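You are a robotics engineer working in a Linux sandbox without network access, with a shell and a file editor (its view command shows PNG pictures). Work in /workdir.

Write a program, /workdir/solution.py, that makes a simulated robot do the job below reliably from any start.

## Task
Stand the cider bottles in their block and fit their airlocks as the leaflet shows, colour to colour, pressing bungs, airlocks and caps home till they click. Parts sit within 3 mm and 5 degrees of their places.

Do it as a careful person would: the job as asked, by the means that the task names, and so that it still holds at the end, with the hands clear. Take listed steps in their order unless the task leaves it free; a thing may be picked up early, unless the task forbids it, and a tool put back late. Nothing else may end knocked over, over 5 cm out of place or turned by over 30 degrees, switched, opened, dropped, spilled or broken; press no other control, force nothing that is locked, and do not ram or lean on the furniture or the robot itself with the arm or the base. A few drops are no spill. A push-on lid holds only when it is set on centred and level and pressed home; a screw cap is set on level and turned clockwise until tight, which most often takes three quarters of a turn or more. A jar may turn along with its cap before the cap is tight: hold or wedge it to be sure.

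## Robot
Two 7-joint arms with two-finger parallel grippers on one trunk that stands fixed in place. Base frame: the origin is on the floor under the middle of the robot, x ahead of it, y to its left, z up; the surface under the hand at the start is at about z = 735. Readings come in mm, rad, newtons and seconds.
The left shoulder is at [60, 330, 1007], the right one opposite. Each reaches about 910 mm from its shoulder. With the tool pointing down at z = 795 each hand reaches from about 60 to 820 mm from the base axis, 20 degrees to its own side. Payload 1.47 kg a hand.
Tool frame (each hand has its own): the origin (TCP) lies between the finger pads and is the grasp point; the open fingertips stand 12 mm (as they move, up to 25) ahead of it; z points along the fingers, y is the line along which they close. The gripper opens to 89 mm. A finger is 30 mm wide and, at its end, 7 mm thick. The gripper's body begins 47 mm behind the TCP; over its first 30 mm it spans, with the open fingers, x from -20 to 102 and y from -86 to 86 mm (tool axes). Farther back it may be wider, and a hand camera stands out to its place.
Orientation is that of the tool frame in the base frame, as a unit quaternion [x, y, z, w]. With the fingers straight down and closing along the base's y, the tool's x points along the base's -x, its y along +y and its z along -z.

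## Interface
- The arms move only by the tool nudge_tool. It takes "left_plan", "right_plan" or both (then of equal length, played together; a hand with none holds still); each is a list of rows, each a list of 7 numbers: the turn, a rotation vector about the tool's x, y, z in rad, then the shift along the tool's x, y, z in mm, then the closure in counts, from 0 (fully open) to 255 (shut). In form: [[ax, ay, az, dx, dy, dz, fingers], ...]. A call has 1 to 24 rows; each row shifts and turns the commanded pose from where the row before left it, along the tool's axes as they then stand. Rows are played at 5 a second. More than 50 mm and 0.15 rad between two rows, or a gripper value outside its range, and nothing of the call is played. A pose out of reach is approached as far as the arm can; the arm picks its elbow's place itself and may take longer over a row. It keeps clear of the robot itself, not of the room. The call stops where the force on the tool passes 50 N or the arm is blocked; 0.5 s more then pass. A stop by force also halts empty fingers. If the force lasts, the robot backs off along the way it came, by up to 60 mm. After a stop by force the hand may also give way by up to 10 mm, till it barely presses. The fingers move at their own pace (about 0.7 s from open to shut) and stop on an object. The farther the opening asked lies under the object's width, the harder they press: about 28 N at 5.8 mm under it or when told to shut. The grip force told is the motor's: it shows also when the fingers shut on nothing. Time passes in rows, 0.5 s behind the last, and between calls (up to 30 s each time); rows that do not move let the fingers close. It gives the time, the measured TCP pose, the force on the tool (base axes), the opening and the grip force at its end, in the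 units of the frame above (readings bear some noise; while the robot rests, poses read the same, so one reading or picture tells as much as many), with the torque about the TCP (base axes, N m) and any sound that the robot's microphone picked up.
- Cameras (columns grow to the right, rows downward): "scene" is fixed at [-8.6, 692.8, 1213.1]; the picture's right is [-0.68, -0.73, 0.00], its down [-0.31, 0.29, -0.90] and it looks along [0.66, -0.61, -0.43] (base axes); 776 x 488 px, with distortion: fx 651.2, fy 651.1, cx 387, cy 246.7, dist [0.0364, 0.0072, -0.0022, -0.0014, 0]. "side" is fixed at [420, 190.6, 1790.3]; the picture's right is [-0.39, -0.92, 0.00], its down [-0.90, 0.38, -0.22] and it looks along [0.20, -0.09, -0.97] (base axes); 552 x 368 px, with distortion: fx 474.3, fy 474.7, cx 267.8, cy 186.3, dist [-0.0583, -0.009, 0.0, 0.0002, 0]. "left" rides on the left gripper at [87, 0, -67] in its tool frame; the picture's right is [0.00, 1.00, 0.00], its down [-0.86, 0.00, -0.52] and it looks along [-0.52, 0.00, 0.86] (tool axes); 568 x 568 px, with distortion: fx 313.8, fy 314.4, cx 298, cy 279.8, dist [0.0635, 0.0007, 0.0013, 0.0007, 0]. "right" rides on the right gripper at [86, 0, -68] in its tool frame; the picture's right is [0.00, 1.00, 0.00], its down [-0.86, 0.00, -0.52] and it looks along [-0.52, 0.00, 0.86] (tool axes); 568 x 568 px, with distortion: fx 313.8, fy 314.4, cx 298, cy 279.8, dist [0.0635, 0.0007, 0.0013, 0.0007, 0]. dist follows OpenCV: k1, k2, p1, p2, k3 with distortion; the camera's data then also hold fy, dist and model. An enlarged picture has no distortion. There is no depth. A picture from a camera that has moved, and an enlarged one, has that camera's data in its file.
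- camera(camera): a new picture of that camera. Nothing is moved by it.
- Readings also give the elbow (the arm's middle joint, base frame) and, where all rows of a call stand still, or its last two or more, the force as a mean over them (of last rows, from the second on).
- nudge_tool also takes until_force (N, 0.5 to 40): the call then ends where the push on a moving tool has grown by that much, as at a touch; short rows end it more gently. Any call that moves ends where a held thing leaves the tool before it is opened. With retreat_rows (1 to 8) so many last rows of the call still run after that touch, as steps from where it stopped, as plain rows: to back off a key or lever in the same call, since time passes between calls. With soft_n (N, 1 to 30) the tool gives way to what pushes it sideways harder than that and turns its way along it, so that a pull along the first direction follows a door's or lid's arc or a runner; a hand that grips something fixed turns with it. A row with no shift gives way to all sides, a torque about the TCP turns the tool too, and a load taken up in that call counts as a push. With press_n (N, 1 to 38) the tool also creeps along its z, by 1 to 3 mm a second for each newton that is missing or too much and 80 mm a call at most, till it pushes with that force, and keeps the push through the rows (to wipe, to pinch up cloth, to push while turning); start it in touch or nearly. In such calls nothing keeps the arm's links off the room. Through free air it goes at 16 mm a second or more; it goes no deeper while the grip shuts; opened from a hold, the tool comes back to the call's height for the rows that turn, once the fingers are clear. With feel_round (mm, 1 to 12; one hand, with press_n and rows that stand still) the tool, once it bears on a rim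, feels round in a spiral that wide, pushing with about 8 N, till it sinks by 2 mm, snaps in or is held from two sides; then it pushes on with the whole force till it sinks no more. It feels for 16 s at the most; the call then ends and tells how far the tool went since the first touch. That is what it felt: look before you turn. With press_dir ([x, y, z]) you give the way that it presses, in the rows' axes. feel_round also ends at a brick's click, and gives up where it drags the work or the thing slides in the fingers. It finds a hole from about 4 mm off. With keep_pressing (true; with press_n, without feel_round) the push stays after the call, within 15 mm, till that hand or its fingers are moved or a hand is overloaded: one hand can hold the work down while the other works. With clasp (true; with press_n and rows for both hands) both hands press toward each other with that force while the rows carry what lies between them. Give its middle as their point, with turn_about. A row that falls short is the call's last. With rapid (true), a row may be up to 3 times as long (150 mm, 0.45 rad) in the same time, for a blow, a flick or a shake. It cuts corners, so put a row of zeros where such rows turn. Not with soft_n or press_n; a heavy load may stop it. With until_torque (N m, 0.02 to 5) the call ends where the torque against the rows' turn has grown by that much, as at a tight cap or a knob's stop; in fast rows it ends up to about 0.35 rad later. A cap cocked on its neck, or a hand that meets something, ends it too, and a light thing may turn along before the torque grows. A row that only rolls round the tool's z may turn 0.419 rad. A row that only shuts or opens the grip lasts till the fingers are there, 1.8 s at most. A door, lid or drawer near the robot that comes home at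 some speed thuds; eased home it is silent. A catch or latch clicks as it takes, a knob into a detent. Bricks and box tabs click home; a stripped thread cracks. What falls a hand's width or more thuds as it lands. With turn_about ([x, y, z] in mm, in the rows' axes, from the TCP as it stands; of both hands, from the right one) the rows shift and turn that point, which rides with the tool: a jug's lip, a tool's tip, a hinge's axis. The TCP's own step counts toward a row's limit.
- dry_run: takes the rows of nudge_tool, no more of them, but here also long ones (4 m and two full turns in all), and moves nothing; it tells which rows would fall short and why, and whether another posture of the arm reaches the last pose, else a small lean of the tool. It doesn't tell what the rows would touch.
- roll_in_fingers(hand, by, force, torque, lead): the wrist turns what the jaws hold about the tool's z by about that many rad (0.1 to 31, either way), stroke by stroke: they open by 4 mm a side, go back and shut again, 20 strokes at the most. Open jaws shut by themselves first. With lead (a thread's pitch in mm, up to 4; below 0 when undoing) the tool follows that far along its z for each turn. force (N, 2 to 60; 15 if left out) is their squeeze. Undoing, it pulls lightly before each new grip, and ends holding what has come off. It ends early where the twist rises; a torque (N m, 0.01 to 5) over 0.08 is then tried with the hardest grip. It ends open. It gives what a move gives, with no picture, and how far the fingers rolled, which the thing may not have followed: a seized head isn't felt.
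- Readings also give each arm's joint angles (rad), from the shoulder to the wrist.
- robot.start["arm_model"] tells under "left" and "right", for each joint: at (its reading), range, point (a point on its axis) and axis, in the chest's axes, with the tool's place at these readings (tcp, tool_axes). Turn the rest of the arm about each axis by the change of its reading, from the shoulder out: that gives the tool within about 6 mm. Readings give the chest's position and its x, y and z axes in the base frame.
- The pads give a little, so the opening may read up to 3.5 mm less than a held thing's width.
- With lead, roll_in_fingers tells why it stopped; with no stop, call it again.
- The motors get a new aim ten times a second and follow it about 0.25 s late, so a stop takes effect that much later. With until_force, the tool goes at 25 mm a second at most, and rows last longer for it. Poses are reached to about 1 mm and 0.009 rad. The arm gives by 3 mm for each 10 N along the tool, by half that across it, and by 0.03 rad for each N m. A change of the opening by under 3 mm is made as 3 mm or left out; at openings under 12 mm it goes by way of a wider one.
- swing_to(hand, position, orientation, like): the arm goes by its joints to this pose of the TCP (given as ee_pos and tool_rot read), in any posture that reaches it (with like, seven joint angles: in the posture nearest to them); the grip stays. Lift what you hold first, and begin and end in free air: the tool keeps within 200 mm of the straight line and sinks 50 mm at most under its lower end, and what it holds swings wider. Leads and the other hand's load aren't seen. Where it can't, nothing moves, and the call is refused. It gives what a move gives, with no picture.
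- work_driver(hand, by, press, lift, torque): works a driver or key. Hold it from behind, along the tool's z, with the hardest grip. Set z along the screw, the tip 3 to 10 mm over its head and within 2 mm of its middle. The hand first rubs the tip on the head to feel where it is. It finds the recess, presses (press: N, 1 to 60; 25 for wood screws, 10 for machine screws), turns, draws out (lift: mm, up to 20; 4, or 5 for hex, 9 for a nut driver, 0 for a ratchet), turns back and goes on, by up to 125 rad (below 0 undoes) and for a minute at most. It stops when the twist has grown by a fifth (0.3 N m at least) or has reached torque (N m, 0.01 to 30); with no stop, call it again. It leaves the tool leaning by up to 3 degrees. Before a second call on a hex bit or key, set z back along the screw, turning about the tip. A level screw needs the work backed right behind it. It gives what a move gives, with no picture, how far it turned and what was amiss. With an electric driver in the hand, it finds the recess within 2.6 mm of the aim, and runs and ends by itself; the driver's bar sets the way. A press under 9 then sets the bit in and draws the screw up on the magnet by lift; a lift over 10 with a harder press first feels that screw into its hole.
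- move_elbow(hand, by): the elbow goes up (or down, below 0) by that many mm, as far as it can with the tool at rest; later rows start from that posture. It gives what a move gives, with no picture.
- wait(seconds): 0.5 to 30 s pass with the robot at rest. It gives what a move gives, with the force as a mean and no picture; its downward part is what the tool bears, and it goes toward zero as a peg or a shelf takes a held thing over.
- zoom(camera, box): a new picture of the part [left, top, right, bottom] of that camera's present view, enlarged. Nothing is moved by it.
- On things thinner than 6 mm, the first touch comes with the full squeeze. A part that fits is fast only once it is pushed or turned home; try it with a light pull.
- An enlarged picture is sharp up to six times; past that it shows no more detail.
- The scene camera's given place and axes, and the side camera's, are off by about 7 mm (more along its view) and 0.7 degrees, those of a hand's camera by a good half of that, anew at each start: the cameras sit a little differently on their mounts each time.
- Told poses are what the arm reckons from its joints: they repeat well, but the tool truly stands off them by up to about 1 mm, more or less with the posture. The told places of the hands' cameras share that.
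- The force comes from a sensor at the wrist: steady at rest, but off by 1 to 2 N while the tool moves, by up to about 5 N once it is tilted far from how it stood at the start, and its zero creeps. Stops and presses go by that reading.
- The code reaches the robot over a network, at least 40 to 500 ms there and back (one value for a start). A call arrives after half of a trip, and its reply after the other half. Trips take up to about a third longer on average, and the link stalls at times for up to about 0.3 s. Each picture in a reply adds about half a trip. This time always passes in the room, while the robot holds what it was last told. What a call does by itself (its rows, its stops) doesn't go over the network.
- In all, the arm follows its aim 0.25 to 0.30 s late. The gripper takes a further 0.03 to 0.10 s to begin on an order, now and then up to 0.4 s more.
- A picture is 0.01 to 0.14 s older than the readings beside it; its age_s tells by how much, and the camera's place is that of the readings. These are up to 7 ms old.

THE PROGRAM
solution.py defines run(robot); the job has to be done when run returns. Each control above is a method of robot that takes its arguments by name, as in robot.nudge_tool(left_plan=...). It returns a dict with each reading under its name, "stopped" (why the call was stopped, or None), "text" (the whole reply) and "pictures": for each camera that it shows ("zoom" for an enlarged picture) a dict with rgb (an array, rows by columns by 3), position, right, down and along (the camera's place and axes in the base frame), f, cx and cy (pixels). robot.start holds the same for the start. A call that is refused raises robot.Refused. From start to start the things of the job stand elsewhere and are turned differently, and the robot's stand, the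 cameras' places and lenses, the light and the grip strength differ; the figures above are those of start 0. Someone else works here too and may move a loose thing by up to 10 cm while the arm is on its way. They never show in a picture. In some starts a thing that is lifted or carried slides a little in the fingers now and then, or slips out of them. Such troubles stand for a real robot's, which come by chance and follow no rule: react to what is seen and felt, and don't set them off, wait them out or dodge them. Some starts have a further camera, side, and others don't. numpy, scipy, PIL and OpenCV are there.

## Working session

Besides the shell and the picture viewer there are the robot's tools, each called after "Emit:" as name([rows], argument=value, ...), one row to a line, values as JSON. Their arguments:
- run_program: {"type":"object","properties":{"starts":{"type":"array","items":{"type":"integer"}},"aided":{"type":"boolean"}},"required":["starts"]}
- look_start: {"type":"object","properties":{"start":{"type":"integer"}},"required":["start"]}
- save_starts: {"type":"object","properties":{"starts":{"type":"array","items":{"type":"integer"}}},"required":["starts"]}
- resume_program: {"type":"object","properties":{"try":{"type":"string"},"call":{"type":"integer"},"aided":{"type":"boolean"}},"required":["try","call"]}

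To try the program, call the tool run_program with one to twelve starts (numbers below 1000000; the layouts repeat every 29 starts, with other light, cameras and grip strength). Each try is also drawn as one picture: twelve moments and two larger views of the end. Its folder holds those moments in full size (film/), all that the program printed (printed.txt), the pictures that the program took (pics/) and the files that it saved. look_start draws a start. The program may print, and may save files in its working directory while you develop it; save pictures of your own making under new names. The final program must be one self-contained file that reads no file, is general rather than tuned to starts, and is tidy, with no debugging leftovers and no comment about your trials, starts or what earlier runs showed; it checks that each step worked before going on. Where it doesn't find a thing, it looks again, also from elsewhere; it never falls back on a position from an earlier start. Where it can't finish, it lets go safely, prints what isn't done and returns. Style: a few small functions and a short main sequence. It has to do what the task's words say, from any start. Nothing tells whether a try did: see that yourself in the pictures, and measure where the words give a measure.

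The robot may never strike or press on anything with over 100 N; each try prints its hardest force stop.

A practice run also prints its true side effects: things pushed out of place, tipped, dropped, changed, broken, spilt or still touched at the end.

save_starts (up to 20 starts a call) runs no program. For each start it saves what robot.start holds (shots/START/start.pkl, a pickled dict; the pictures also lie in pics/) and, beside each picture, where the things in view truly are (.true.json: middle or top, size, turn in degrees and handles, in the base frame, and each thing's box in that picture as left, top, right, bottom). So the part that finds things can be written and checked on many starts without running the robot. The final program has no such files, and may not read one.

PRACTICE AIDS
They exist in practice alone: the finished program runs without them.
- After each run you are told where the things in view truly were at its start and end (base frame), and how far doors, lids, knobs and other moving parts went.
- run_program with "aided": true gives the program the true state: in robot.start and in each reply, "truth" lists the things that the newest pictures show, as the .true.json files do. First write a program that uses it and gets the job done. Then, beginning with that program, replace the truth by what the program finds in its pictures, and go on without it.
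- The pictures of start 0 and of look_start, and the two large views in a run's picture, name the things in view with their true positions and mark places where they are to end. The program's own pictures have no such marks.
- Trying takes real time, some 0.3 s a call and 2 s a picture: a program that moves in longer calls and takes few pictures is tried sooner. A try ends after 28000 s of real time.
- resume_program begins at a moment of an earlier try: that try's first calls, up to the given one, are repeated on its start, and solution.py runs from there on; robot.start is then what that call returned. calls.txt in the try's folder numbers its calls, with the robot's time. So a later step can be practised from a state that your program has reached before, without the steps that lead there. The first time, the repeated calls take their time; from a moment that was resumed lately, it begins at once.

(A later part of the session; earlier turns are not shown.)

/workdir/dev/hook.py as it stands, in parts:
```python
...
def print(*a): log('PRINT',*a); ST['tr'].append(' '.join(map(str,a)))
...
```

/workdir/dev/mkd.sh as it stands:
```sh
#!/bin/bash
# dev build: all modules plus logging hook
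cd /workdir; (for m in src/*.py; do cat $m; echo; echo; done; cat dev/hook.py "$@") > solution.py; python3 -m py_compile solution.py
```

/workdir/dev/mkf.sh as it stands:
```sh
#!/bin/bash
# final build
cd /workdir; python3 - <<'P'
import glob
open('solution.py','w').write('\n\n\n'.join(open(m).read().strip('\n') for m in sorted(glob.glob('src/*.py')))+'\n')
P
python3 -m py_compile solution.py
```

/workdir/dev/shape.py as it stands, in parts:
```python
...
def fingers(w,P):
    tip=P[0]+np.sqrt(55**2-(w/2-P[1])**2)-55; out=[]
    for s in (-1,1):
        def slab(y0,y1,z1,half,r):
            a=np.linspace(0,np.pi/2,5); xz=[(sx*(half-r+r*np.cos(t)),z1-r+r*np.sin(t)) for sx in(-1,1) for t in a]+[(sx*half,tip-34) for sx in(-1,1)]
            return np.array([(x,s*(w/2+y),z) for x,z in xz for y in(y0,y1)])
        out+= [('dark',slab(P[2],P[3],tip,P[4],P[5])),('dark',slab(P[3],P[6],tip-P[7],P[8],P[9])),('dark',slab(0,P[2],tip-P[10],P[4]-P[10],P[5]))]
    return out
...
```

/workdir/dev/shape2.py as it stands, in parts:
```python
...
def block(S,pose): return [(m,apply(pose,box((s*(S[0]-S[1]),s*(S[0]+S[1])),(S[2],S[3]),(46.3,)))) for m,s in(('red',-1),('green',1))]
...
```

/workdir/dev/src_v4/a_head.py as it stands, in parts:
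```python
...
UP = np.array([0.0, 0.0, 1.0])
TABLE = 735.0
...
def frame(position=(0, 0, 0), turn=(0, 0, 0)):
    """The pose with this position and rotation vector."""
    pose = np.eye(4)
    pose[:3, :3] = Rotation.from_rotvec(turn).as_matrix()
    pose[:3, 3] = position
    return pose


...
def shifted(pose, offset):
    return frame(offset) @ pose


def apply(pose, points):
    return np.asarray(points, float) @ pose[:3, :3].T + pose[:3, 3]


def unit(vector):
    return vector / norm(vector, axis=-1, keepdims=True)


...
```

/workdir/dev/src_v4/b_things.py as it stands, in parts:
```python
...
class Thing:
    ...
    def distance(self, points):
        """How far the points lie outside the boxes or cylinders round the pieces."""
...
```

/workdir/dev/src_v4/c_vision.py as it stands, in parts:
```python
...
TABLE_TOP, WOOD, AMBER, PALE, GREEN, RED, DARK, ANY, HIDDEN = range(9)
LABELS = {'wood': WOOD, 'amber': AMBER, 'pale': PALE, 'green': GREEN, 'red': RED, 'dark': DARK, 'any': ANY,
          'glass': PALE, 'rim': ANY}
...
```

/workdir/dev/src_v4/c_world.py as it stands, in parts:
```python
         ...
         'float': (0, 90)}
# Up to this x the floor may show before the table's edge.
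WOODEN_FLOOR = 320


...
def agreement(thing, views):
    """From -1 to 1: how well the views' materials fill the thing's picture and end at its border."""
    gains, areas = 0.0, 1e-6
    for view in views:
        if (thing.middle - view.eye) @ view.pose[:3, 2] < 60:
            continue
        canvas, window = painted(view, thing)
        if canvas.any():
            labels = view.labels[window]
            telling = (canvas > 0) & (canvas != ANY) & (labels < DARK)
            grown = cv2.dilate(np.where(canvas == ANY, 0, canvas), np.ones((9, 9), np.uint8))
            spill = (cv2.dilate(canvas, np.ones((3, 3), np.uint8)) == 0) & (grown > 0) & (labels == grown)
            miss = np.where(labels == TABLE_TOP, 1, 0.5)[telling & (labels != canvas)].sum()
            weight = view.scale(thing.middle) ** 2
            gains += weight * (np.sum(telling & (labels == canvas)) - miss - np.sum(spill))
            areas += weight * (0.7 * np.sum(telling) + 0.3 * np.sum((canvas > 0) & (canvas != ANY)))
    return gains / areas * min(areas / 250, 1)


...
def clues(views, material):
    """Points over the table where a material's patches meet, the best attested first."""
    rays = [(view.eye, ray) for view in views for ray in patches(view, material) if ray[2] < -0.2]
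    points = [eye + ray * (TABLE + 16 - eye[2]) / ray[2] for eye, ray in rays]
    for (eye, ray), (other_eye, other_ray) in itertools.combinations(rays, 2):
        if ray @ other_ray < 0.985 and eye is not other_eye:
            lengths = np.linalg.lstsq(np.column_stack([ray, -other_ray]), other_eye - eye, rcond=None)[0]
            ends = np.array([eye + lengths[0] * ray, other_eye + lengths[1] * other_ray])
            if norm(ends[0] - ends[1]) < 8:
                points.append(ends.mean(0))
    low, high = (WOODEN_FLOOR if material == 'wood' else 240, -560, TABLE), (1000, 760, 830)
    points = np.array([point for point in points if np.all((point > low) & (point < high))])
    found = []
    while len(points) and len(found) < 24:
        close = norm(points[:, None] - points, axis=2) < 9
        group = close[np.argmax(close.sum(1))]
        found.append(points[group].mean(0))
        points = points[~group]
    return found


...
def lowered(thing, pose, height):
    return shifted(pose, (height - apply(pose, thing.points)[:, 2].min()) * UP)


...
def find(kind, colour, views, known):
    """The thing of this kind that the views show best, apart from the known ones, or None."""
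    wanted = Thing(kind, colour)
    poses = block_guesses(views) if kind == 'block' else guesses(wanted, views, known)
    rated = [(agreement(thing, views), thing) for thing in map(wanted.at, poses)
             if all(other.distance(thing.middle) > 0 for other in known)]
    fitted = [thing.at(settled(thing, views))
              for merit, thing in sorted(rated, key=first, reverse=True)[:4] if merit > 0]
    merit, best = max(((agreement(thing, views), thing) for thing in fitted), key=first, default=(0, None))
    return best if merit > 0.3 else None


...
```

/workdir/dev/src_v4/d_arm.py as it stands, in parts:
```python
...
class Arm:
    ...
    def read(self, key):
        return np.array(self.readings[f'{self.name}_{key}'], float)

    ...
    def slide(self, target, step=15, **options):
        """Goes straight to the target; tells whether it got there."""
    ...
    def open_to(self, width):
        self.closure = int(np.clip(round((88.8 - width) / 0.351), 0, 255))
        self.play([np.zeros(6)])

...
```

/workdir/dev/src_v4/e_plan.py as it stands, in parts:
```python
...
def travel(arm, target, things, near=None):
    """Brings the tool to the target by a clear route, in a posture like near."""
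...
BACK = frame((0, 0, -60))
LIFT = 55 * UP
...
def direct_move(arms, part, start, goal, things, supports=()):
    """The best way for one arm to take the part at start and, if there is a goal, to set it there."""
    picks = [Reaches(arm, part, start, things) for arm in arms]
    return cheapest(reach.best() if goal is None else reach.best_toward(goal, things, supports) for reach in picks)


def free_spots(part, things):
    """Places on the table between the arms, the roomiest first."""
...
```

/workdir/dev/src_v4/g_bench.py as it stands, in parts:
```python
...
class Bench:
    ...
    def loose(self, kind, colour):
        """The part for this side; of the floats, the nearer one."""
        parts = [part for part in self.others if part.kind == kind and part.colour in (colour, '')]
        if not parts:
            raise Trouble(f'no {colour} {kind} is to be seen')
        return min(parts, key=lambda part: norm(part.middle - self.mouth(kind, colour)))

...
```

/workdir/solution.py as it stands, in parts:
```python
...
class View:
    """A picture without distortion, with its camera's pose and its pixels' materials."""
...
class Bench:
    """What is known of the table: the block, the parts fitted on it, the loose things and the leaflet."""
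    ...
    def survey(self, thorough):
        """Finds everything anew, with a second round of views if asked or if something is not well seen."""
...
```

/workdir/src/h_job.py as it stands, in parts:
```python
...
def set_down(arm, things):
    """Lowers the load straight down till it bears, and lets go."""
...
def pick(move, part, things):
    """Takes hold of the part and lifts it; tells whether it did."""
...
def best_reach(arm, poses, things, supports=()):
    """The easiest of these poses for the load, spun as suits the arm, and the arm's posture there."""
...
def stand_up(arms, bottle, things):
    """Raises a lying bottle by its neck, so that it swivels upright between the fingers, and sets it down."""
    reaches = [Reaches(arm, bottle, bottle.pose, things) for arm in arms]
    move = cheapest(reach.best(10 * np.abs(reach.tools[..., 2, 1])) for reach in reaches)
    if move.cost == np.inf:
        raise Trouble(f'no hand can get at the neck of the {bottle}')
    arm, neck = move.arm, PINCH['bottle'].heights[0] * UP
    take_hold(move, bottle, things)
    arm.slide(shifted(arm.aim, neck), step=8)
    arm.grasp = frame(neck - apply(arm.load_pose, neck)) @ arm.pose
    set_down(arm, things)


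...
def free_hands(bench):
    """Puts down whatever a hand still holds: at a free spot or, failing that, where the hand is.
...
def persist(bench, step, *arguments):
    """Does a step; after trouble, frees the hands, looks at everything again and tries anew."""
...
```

View /workdir/m.png

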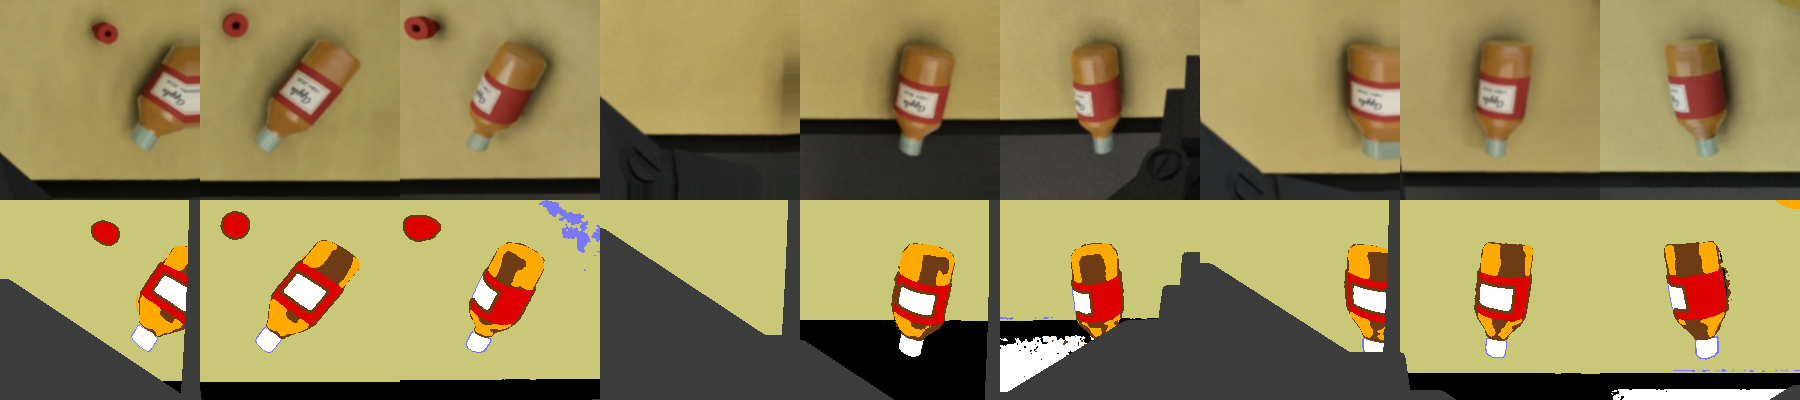

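```bash
cd /workdir; python3 - <<'P'
import glob
def sub(old,new):
    f=[m for m in glob.glob('src/*.py') if old in open(m).read()]
    assert len(f)==1,(old,f)
    s=open(f[0]).read(); assert s.count(old)==1; open(f[0],'w').write(s.replace(old,new))
sub('''# Up to this x the floor may show before the table's edge.
WOODEN_FLOOR = 320
''','''# The least x at which a material is sought: before the table's edge the floor may look wooden or pale.
NEAREST = {'wood': 320, 'pale': 240, 'red': 180, 'green': 180}
''')
sub("(WOODEN_FLOOR if material == 'wood' else 240, -560, TABLE)","(NEAREST[material], -560, TABLE)")
sub('''            telling = (canvas > 0) & (canvas != ANY) & (labels < DARK)
''','''            telling = (canvas > 0) & (canvas != ANY) & (labels < DARK)
            if thing.kind == 'bottle':
                telling &= (canvas != LABELS[thing.colour]) | (labels != PALE)
''')
sub('''    """From -1 to 1: how well the views' materials fill the thing's picture and end at its border."""
''','''    """From -1 to 1: how well the views' materials fill the thing's picture and end at its border.

    A bottle's pale label counts neither way.
    """
''')
sub("return best if merit > 0.3 else None","return best if merit > (0.2 if kind == 'bottle' else 0.3) else None")
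sub('''    """Raises a lying bottle by its neck, so that it swivels upright between the fingers, and sets it down."""
''','''    """Raises a lying bottle by its neck over the edge of its foot; it swivels upright between the fingers."""
''')
sub('''    arm.slide(shifted(arm.aim, neck), step=8)
    arm.grasp = frame(neck - apply(arm.load_pose, neck)) @ arm.pose
    set_down(arm, things)
''','''    start, lying = arm.aim, bottle.pose
    edge, along = np.append(lying[:2, 3], TABLE), lying[:3, 2]
    for angle in np.radians([45, 60, 75, 90]):
        pose = frame(edge + 50 * along, angle * np.cross(along, UP)) @ frame(-edge) @ lying
        if not arm.slide(shifted(start, apply(pose, neck) - apply(lying, neck)), step=8):
            break
    arm.grasp = frame(neck - apply(arm.load_pose, neck)) @ arm.pose
    set_down(arm, things)
''')
P
bash dev/mkf.sh; OMP_NUM_THREADS=1 python3 dev/ly.py | grep -v array; ls runs/*/*survey.pkl | wc -l; ls runs/*/*survey.pkl | cut -d/ -f2 | cut -d_ -f1 | sort | uniq -c | tr '\n' ' '
```

```text
047_start2 16
0.28 [320.19  26.16 764.3 ] [-0.87  0.5   0.  ] -> 0.37 [317.35  23.26 764.3 ] [-0.84  0.55  0.  ]
0.09 [343.49  12.71 764.3 ] [ 0.87 -0.5   0.  ] -> 0.18 [339.59   8.6  764.3 ] [ 0.83 -0.56  0.  ]
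-0.05 [330.88  26.96 764.3 ] [-0.87  0.5   0.  ] -> 0.37 [317.45  23.19 764.3 ] [-0.84  0.55  0.  ]
-0.07 [338.57   7.78 764.3 ] [ 0.5  -0.87  0.  ] -> 0.06 [338.78   8.22 764.3 ] [ 0.66 -0.75  0.  ]
047_start3 16
-0.09 [ 912.25 -205.16  764.3 ] [ 0.87 -0.5   0.  ] -> -0.09 [ 913.76 -203.73  764.3 ] [ 0.86 -0.5   0.  ]
-0.11 [ 907.33 -210.08  764.3 ] [ 0.5  -0.87  0.  ] -> -0.11 [ 911.2  -214.87  764.3 ] [ 0.6 -0.8  0. ]
-0.14 [ 881.19 -199.14  764.3 ] [1. 0. 0.] -> -0.13 [ 879.66 -201.39  764.3 ] [ 1.   -0.01  0.  ]
-0.15 [ 900.61 -198.43  810.1 ] [0. 0. 1.] -> -0.18 [ 896.16 -195.7   810.1 ] [0. 0. 1.]
047_start7 16
0.13 [301.22  12.46 764.3 ] [-1.  0.  0.] -> 0.36 [307.06  20.08 764.3 ] [-1.   -0.01  0.  ]
0.06 [295.77  23.83 764.3 ] [-1.  0.  0.] -> 0.36 [307.06  20.1  764.3 ] [-1.   -0.01  0.  ]
0.02 [297.57  17.1  764.3 ] [-0.87 -0.5   0.  ] -> 0.08 [300.63  21.89 764.3 ] [-0.93 -0.36  0.  ]
0.01 [328.12  12.46 764.3 ] [1. 0. 0.] -> 0.16 [333.78  20.35 764.3 ] [1.   0.01 0.  ]
428
     13 013      12 014       6 015       4 016       2 017      26 018      36 021       3 022      22 023      42 024      30 025       8 027      15 028       9 029      18 034       3 036       6 037      32 038       1 043       1 044      11 046     128 047 
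```

```bash
cd /workdir; cat > dev/ly2.py <<'P'
import sys,pickle,glob,cv2,numpy as np,importlib.util
from multiprocessing import Pool
def mod(p,n):
    s=importlib.util.spec_from_file_location(n,p); m=importlib.util.module_from_spec(s); sys.modules[n]=m; s.loader.exec_module(m); return m
A,B=mod('dev/final_v4.py','A'),mod('solution.py','B')
def load(M,f):
    vs=[]
    for d in pickle.load(open(f,'rb')):
        v=M.View.__new__(M.View); v.__dict__.update(d); v.rgb=cv2.imdecode(d['rgb'],1).astype(np.float32); v.labels=cv2.imdecode(d['labels'],0); vs.append(v)
    return vs
def go(f):
    out=[]
    for M in (A,B):
        b=M.Bench([]); ok=b.read(load(M,f)); out.append([(str(t),t.middle,t.pose[2,2]) for t in b.things if t.kind!='clutter'])
    def diff(p,q): return [f'{n}{m.round()}z{z:.1f}' for n,m,z in p if not any(n==n2 and np.linalg.norm(m-m2)<3 and abs(z-z2)<.1 for n2,m2,z2 in q)]
    return f,diff(*out),diff(*out[::-1])
if __name__=='__main__':
    fs=[sorted(glob.glob(f'runs/047_start{s}/*survey.pkl'))[k] for s in (2,3,7) for k in (-1,-2)]
    for r in ('024','025','021'):
        fs+=[sorted(glob.glob(d+'/*survey.pkl'))[0] for d in sorted(glob.glob(f'runs/{r}_*')) if glob.glob(d+'/*survey.pkl')]
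    print(len(fs))
    with Pool(2) as p:
        for f,a,b in p.imap(go,fs):
            if a or b: print(f,'old only',a,'new only',b,flush=True)
P
time OMP_NUM_THREADS=1 python3 dev/ly2.py
```

```text
34
runs/047_start2/859_survey.pkl old only [] new only ['red bottle[317.  23. 764.]z0.0']
runs/047_start2/840_survey.pkl old only [] new only ['red bottle[317.  23. 764.]z0.0']
runs/047_start3/866_survey.pkl old only [] new only ['red bottle[228. -58. 764.]z0.0']
runs/047_start7/857_survey.pkl old only [] new only ['red bottle[307.  20. 764.]z0.0']
runs/047_start7/838_survey.pkl old only [] new only ['red bottle[307.  20. 764.]z0.0']
runs/024_start15/032_survey.pkl old only ['green bottle[ 879. -211.  764.]z0.0'] new only ['green bottle[ 881. -210.  810.]z1.0']
Still running in the background as job /tmp/bash_jobs.1000/ed1a3f9e9ba6 (pid 14105).
```

```bash
cat /tmp/bash_jobs.1000/ed1a3f9e9ba6/stdout /tmp/bash_jobs.1000/ed1a3f9e9ba6/stderr; ps aux --sort=-%cpu | head -5; free -m
```

```text
34
runs/047_start2/859_survey.pkl old only [] new only ['red bottle[317.  23. 764.]z0.0']
runs/047_start2/840_survey.pkl old only [] new only ['red bottle[317.  23. 764.]z0.0']
runs/047_start3/866_survey.pkl old only [] new only ['red bottle[228. -58. 764.]z0.0']
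runs/047_start7/857_survey.pkl old only [] new only ['red bottle[307.  20. 764.]z0.0']
runs/047_start7/838_survey.pkl old only [] new only ['red bottle[307.  20. 764.]z0.0']
runs/024_start15/032_survey.pkl old only ['green bottle[ 879. -211.  764.]z0.0'] new only ['green bottle[ 881. -210.  810.]z1.0']
USER       PID %CPU %MEM    VSZ   RSS TTY      STAT START   TIME COMMAND
root         1  0.4  0.3  68244 14672 ?        S<Ll Dec24   5:09 /process_api --firecracker-init --addr 0.0.0.0:2024 --max-ws-buffer-size 32768 --block-local-connections --log-vsock-port 5002 --control-vsock-port 5001 --listen-vsock-port 2024 --tcp-readiness-only --auth-required
               total        used        free      shared  buff/cache   available
Mem:            3984         592        3348          13         310        3392
Swap:              0           0           0
```

```bash
cd /workdir; sleep 45; tail -n +8 /tmp/bash_jobs.1000/ed1a3f9e9ba6/stdout; cat /tmp/bash_jobs.1000/ed1a3f9e9ba6/rc; cat > dev/xt.py <<'P'
_fit_both=fit_both
TRIES=4
def fit_both(kind,bench):
    if kind!='bottle': return
    bench.survey(False)
    colour='red' if int(bench.block.pose[0,3]/25)%2 else 'green'
    part=bench.loose('bottle',colour)
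    try:
        move=direct_move(bench.arms,part,part.pose,None,bench.things)
        pick(move,part,bench.things)
        arm=move.arm
        spot=next(free_spots(part,bench.things))
        pose,joints=best_reach(arm,[frame(spot)],bench.things)
        travel(arm, shifted(pose @ arm.grasp, LIFT), bench.things, joints)
        arm.slide(shifted(pose @ arm.grasp, -4*UP),step=3,until_force=4)
        y=unit(arm.pose[:3,1]*(1,1,0))
        d=max([y,-y],key=lambda d:min(t.distance(spot+20*UP+np.outer([60,100,140],d)).min() for t in bench.things if t is not part))
        foot=spot+29*d; ax=np.cross(UP,d); a0=arm.aim
        for ang in (0.3,0.6,0.8):
            arm.slide(frame(foot,ang*ax)@frame(-foot)@a0)
        arm.open_to(88); arm.load=None
        arm.slide(arm.aim@BACK); arm.slide(shifted(arm.aim,100*UP))
        arm.robot.wait(seconds=3)
        part.pose=lowered(part, frame(foot,np.pi/2*ax),TABLE)
    except Trouble as t: print('setup',t)
    free_hands(bench)
    bench.survey(False)
    print('laid',[(str(t),np.round(t.middle),np.round(t.pose[2,2],2)) for t in bench.others if t.kind=='bottle' and t.colour==colour])
    persist(bench,fit,'bottle',colour)
def face_front(colour,bench): pass
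def finish(bench): pass
P
bash dev/mkd.sh dev/xt.py
```

```text
0
```

Emit:
run_program(starts=[2,3,5,6,7,8,9,10], aided=true)

```text
start 2: the program ran to its end; ended at 331 s after 151 calls; force stops 0; side effects: none; picture: runs/048_start2/film.png
truly, at the start (base frame, mm): bottle block middle [675.0, 71.0, 758.0], turned 12.0 degrees; apple cider bottle middle [646.0, 233.0, 810.0], turned 62.0 degrees; float middle [496.0, 231.0, 752.0], turned -71.0 degrees; pear cider bottle middle [516.0, -133.0, 810.0], turned 3.0 degrees; float middle [740.0, -187.0, 752.0], turned 35.0 degrees; bung middle [411.0, 108.0, 750.0], turned 1.0 degrees; airlock middle [434.0, 302.0, 753.0], turned -106.0 degrees; airlock cap middle [660.0, 495.0, 741.0], turned -118.0 degrees; bung middle [512.0, -224.0, 750.0], turned -126.0 degrees; airlock middle [510.0, 95.0, 753.0], turned 86.0 degrees; airlock cap middle [847.0, -301.0, 741.0], turned 64.0 degrees; airlock holder middle [644.0, -210.0, 748.0], turned -90.0 degrees; airlock holder middle [644.0, 390.0, 748.0], turned -90.0 degrees
truly, at the end (base frame, mm): bottle block middle [675.0, 71.0, 758.0], turned 12.0 degrees; apple cider bottle middle [620.0, 65.0, 822.0], turned -98.0 degrees; float middle [496.0, 231.0, 752.0], turned -71.0 degrees; pear cider bottle middle [516.0, -133.0, 810.0], turned 3.0 degrees; float middle [740.0, -187.0, 752.0], turned 35.0 degrees; bung middle [411.0, 108.0, 750.0], turned 1.0 degrees; airlock middle [434.0, 302.0, 753.0], turned -106.0 degrees; airlock cap middle [660.0, 495.0, 741.0], turned -118.0 degrees; bung middle [512.0, -224.0, 750.0], turned -126.0 degrees; airlock middle [510.0, 95.0, 753.0], turned 86.0 degrees; airlock cap middle [847.0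, -301.0, 741.0], turned 64.0 degrees; airlock holder middle [644.0, -210.0, 748.0], turned -90.0 degrees; leaflet middle [941.0, 79.0, 868.0], turned -82.0 degrees; airlock holder middle [644.0, 390.0, 748.0], turned -90.0 degrees
calls 150 laid [('red bottle', array([332.,  40., 764.]), np.float64(0.0))]|Trouble: the red bottle is not where it was expected.

start 3: the program ran to its end; ended at 471 s after 213 calls; force stops 0; side effects: none; picture: runs/048_start3/film.png
truly, at the start (base frame, mm): bottle block middle [688.0, -126.0, 758.0], turned -2.0 degrees; apple cider bottle middle [646.0, 170.0, 810.0], turned -28.0 degrees; float middle [541.0, -78.0, 752.0], turned -86.0 degrees; pear cider bottle middle [661.0, 54.0, 810.0], turned 139.0 degrees; float middle [529.0, 109.0, 752.0], turned 50.0 degrees; bung middle [622.0, 302.0, 747.0], turned 109.0 degrees; airlock middle [554.0, 23.0, 753.0], turned 80.0 degrees; airlock cap middle [447.0, 41.0, 741.0], turned -126.0 degrees; bung middle [619.0, -230.0, 750.0], turned 178.0 degrees; airlock middle [493.0, -182.0, 753.0], turned 73.0 degrees; airlock cap middle [670.0, -404.0, 741.0], turned -64.0 degrees; airlock holder middle [644.0, -310.0, 748.0], turned -90.0 degrees; airlock holder middle [558.0, 277.0, 748.0], turned -114.0 degrees
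truly, at the end (base frame, mm): bottle block middle [688.0, -126.0, 758.0], turned -2.0 degrees; apple cider bottle middle [633.0, -118.0, 822.0], turned -3.0 degrees; float middle [541.0, -78.0, 752.0], turned -86.0 degrees; pear cider bottle middle [661.0, 54.0, 810.0], turned 139.0 degrees; float middle [529.0, 109.0, 752.0], turned 50.0 degrees; bung middle [622.0, 302.0, 747.0], turned 109.0 degrees; airlock middle [554.0, 23.0, 753.0], turned 80.0 degrees; airlock cap middle [448.0, 43.0, 741.0], turned -126.0 degrees; bung middle [619.0, -230.0, 750.0], turned 178.0 degrees; airlock middle [493.0, -182.0, 753.0], turned 73.0 degrees; airlock cap middle [670.0, -404.0, 741.0], turned -64.0 degrees; airlock holder middle [644.0, -310.0, 748.0], turned -90.0 degrees; leaflet middle [948.0, -76.0, 868.0], turned -89.0 degrees
calls 212 laid [('red bottle', array([ 392., -153.,  764.]), np.float64(0.0))]|Trouble: the red bottle is not where it was expected.|Trouble: the red bottle is not where it was expected.

start 5: the program ran to its end; ended at 334 s after 144 calls; force stops 0; side effects: none; picture: runs/048_start5/film.png
truly, at the start (base frame, mm): bottle block middle [527.0, 53.0, 758.0], turned 169.0 degrees; apple cider bottle middle [709.0, 177.0, 810.0], turned -143.0 degrees; float middle [410.0, -83.0, 752.0], turned -163.0 degrees; pear cider bottle middle [753.0, -190.0, 810.0], turned 95.0 degrees; float middle [531.0, -355.0, 752.0], turned -55.0 degrees; bung middle [448.0, 215.0, 750.0], turned 36.0 degrees; airlock middle [763.0, 18.0, 753.0], turned -115.0 degrees; airlock cap middle [545.0, -79.0, 741.0], turned 68.0 degrees; bung middle [713.0, -86.0, 750.0], turned 128.0 degrees; airlock middle [764.0, -410.0, 753.0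], turned -106.0 degrees; airlock cap middle [651.0, -215.0, 741.0], turned -173.0 degrees; airlock holder middle [644.0, 290.0, 748.0], turned -90.0 degrees; airlock holder middle [644.0, -310.0, 748.0], turned -90.0 degrees
truly, at the end (base frame, mm): bottle block middle [527.0, 53.0, 758.0], turned 169.0 degrees; apple cider bottle middle [581.0, 37.0, 822.0], turned -49.0 degrees; float middle [410.0, -83.0, 752.0], turned -163.0 degrees; pear cider bottle middle [753.0, -190.0, 810.0], turned 95.0 degrees; float middle [531.0, -355.0, 752.0], turned -55.0 degrees; bung middle [448.0, 215.0, 750.0], turned 36.0 degrees; airlock middle [763.0, 18.0, 753.0], turned -115.0 degrees; airlock cap middle [545.0, -79.0, 741.0], turned 68.0 degrees; bung middle [713.0, -86.0, 750.0], turned 128.0 degrees; airlock middle [764.0, -410.0, 753.0], turned -106.0 degrees; airlock cap middle [651.0, -215.0, 741.0], turned -173.0 degrees; airlock holder middle [644.0, 290.0, 748.0], turned -90.0 degrees; leaflet middle [933.0, -44.0, 868.0], turned -92.0 degrees; airlock holder middle [644.0, -310.0, 748.0], turned -90.0 degrees
calls 143 laid [('red bottle', array([ 362., -185.,  764.]), np.float64(0.0))]|Trouble: the red bottle is not where it was expected.

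start 6: the program ran to its end; ended at 514 s after 240 calls; force stops 0; side effects: none; picture: runs/048_start6/film.png
truly, at the start (base frame, mm): bottle block middle [681.0, 104.0, 758.0], turned 144.0 degrees; apple cider bottle middle [484.0, 39.0, 810.0], turned -128.0 degrees; float middle [505.0, 180.0, 752.0], turned -177.0 degrees; pear cider bottle middle [705.0, -92.0, 810.0], turned -50.0 degrees; float middle [539.0, -410.0, 752.0], turned 87.0 degrees; bung middle [737.0, 367.0, 750.0], turned 29.0 degrees; airlock middle [487.0, 353.0, 753.0], turned -111.0 degrees; airlock cap middle [586.0, -60.0, 741.0], turned 53.0 degrees; bung middle [404.0, -41.0, 750.0], turned 149.0 degrees; airlock middle [662.0, -195.0, 753.0], turned 162.0 degrees; airlock cap middle [368.0, -121.0, 741.0], turned -47.0 degrees; airlock holder middle [644.0, 290.0, 748.0], turned -90.0 degrees
truly, at the end (base frame, mm): bottle block middle [681.0, 104.0, 758.0], turned 144.0 degrees; apple cider bottle middle [724.0, 67.0, 822.0], turned -168.0 degrees; float middle [505.0, 180.0, 752.0], turned -177.0 degrees; pear cider bottle middle [806.0, -2.0, 763.0], turned -29.0 degrees; float middle [539.0, -410.0, 752.0], turned 87.0 degrees; bung middle [737.0, 367.0, 750.0], turned 29.0 degrees; airlock middle [487.0, 353.0, 753.0], turned -111.0 degrees; airlock cap middle [586.0, -60.0, 741.0], turned 53.0 degrees; bung middle [403.0, -41.0, 750.0], turned 150.0 degrees; airlock middle [688.0, -266.0, 753.0], turned 104.0 degrees; airlock cap middle [368.0, -121.0, 741.0], turned -47.0 degrees; leaflet middle [937.0, -35.0, 868.0], turned -92.0 degrees; airlock holder middle [644.0, 290.0, 748.0], turned -90.0 degrees; airlock holder middle [645.0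, -311.0, 748.0], turned -89.0 degrees
calls 239 laid [('red bottle', array([ 608., -210.,  764.]), np.float64(-0.04))]|Trouble: the red bottle is not where it was expected.|Trouble: the red bottle is not where it was expected.

start 7: the program ran to its end; ended at 310 s after 154 calls; force stops 0; side effects: none; picture: runs/048_start7/film.png
truly, at the start (base frame, mm): bottle block middle [697.0, 152.0, 758.0], turned -179.0 degrees; apple cider bottle middle [683.0, 284.0, 810.0], turned 68.0 degrees; float middle [474.0, 215.0, 752.0], turned -80.0 degrees; pear cider bottle middle [455.0, -128.0, 810.0], turned 40.0 degrees; float middle [495.0, -18.0, 752.0], turned -155.0 degrees; bung middle [787.0, 363.0, 750.0], turned -166.0 degrees; airlock middle [523.0, 72.0, 753.0], turned -160.0 degrees; airlock cap middle [736.0, 498.0, 741.0], turned -24.0 degrees; bung middle [731.0, -43.0, 750.0], turned -18.0 degrees; airlock middle [673.0, 12.0, 753.0], turned 175.0 degrees; airlock cap middle [689.0, -309.0, 741.0], turned -153.0 degrees; airlock holder middle [644.0, 390.0, 748.0], turned -90.0 degrees; airlock holder middle [644.0, -210.0, 748.0], turned -90.0 degrees
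truly, at the end (base frame, mm): bottle block middle [697.0, 152.0, 758.0], turned -179.0 degrees; apple cider bottle middle [754.0, 148.0, 822.0], turned 0.0 degrees; float middle [474.0, 215.0, 752.0], turned -80.0 degrees; pear cider bottle middle [455.0, -128.0, 810.0], turned 40.0 degrees; float middle [495.0, -18.0, 752.0], turned -155.0 degrees; bung middle [787.0, 363.0, 750.0], turned -166.0 degrees; airlock middle [523.0, 72.0, 753.0], turned -160.0 degrees; airlock cap middle [736.0, 498.0, 741.0], turned -24.0 degrees; bung middle [731.0, -43.0, 750.0], turned -18.0 degrees; airlock middle [673.0, 12.0, 753.0], turned 175.0 degrees; airlock cap middle [689.0, -309.0, 741.0], turned -153.0 degrees; leaflet middle [941.0, -5.0, 868.0], turned -92.0 degrees; airlock holder middle [644.0, 390.0, 748.0], turned -90.0 degrees; airlock holder middle [644.0, -210.0, 748.0], turned -90.0 degrees
calls 153 laid [('red bottle', array([398., 119., 764.]), np.float64(0.0))]|Trouble: the red bottle is not where it was expected.

start 8: the program ran to its end; ended at 335 s after 151 calls; force stops 0; side effects: none; picture: runs/048_start8/film.png
truly, at the start (base frame, mm): bottle block middle [688.0, 35.0, 758.0], turned -153.0 degrees; apple cider bottle middle [661.0, 203.0, 810.0], turned -71.0 degrees; float middle [559.0, 414.0, 752.0], turned 103.0 degrees; pear cider bottle middle [766.0, -271.0, 810.0], turned -111.0 degrees; float middle [842.0, -142.0, 752.0], turned -7.0 degrees; bung middle [548.0, 174.0, 750.0], turned 25.0 degrees; airlock middle [763.0, 356.0, 753.0], turned -55.0 degrees; airlock cap middle [333.0, 192.0, 741.0], turned -38.0 degrees; bung middle [510.0, -80.0, 750.0], turned -37.0 degrees; airlock middle [492.0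, -210.0, 753.0], turned -6.0 degrees; airlock cap middle [430.0, 71.0, 741.0], turned -33.0 degrees; airlock holder middle [644.0, 340.0, 748.0], turned -90.0 degrees; airlock holder middle [644.0, -260.0, 748.0], turned -90.0 degrees
truly, at the end (base frame, mm): bottle block middle [688.0, 35.0, 758.0], turned -153.0 degrees; apple cider bottle middle [741.0, 56.0, 822.0], turned 45.0 degrees; float middle [559.0, 414.0, 752.0], turned 103.0 degrees; pear cider bottle middle [766.0, -271.0, 810.0], turned -111.0 degrees; float middle [842.0, -142.0, 752.0], turned -7.0 degrees; bung middle [548.0, 174.0, 750.0], turned 25.0 degrees; airlock middle [763.0, 356.0, 753.0], turned -55.0 degrees; airlock cap middle [333.0, 192.0, 741.0], turned -38.0 degrees; bung middle [510.0, -80.0, 750.0], turned -37.0 degrees; airlock middle [492.0, -210.0, 753.0], turned -6.0 degrees; airlock cap middle [430.0, 71.0, 741.0], turned -33.0 degrees; leaflet middle [942.0, 102.0, 868.0], turned -86.0 degrees; airlock holder middle [644.0, 340.0, 748.0], turned -90.0 degrees; airlock holder middle [644.0, -260.0, 748.0], turned -90.0 degrees
calls 150 laid [('red bottle', array([ 420., -139.,  764.]), np.float64(0.0))]|Trouble: the red bottle is not where it was expected.

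start 9: the program ran to its end; ended at 335 s after 153 calls; force stops 0; side effects: none; picture: runs/048_start9/film.png
truly, at the start (base frame, mm): bottle block middle [507.0, -140.0, 758.0], turned -142.0 degrees; apple cider bottle middle [710.0, 9.0, 810.0], turned 94.0 degrees; float middle [705.0, -128.0, 752.0], turned 65.0 degrees; pear cider bottle middle [650.0, -305.0, 810.0], turned 81.0 degrees; float middle [748.0, -366.0, 752.0], turned -20.0 degrees; bung middle [783.0, 169.0, 750.0], turned 24.0 degrees; airlock middle [734.0, 316.0, 753.0], turned 44.0 degrees; airlock cap middle [685.0, 93.0, 741.0], turned 22.0 degrees; bung middle [747.0, -182.0, 750.0], turned -173.0 degrees; airlock middle [454.0, -387.0, 753.0], turned -152.0 degrees; airlock cap middle [507.0, -314.0, 741.0], turned 4.0 degrees; airlock holder middle [644.0, 190.0, 748.0], turned -90.0 degrees; airlock holder middle [644.0, -410.0, 748.0], turned -90.0 degrees
truly, at the end (base frame, mm): bottle block middle [507.0, -140.0, 758.0], turned -142.0 degrees; apple cider bottle middle [710.0, 9.0, 810.0], turned 94.0 degrees; float middle [705.0, -128.0, 752.0], turned 65.0 degrees; pear cider bottle middle [466.0, -179.0, 822.0], turned -46.0 degrees; float middle [748.0, -366.0, 752.0], turned -20.0 degrees; bung middle [783.0, 169.0, 750.0], turned 24.0 degrees; airlock middle [734.0, 316.0, 753.0], turned 44.0 degrees; airlock cap middle [685.0, 93.0, 741.0], turned 22.0 degrees; bung middle [747.0, -182.0, 750.0], turned -173.0 degrees; airlock middle [454.0, -387.0, 753.0], turned -152.0 degrees; airlock cap middle [507.0, -314.0, 741.0], turned 4.0 degrees; airlock holder middle [644.0, -410.0, 748.0], turned -90.0 degrees
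calls 152 laid [('green bottle', array([344.,  -1., 764.]), np.float64(0.0))]|Trouble: the green bottle is not where it was expected.

start 10: the program ran to its end; ended at 636 s after 244 calls; force stops 0; side effects: none; picture: runs/048_start10/film.png
truly, at the start (base frame, mm): bottle block middle [506.0, 46.0, 758.0], turned -171.0 degrees; apple cider bottle middle [568.0, 193.0, 810.0], turned -56.0 degrees; float middle [676.0, 501.0, 752.0], turned -86.0 degrees; pear cider bottle middle [543.0, -156.0, 810.0], turned 130.0 degrees; float middle [677.0, 64.0, 752.0], turned 147.0 degrees; bung middle [730.0, 543.0, 750.0], turned -80.0 degrees; airlock middle [680.0, 336.0, 753.0], turned -119.0 degrees; airlock cap middle [669.0, 242.0, 741.0], turned 122.0 degrees; bung middle [760.0, 51.0, 750.0], turned -64.0 degrees; airlock middle [775.0, 131.0, 753.0], turned 148.0 degrees; airlock cap middle [739.0, -278.0, 741.0], turned -173.0 degrees
truly, at the end (base frame, mm): bottle block middle [506.0, 46.0, 758.0], turned -171.0 degrees; apple cider bottle middle [568.0, 193.0, 810.0], turned -56.0 degrees; float middle [676.0, 501.0, 752.0], turned -86.0 degrees; pear cider bottle middle [453.0, 31.0, 822.0], turned -115.0 degrees; float middle [677.0, 64.0, 752.0], turned 147.0 degrees; bung middle [730.0, 543.0, 750.0], turned -80.0 degrees; airlock middle [680.0, 336.0, 753.0], turned -119.0 degrees; airlock cap middle [669.0, 242.0, 741.0], turned 122.0 degrees; bung middle [760.0, 51.0, 750.0], turned -64.0 degrees; airlock middle [775.0, 131.0, 753.0], turned 148.0 degrees; airlock cap middle [739.0, -278.0, 741.0], turned -173.0 degrees; airlock holder middle [694.0, -160.0, 748.0], turned -90.0 degrees
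calls 243 laid [('green bottle', array([439., -69., 764.]), np.float64(0.0))]|Trouble: no hand can get at the neck of the green bottle.|Trouble: no hand can get at the neck of the green bottle.|Trouble: the green bottle is not where it was expected.
```

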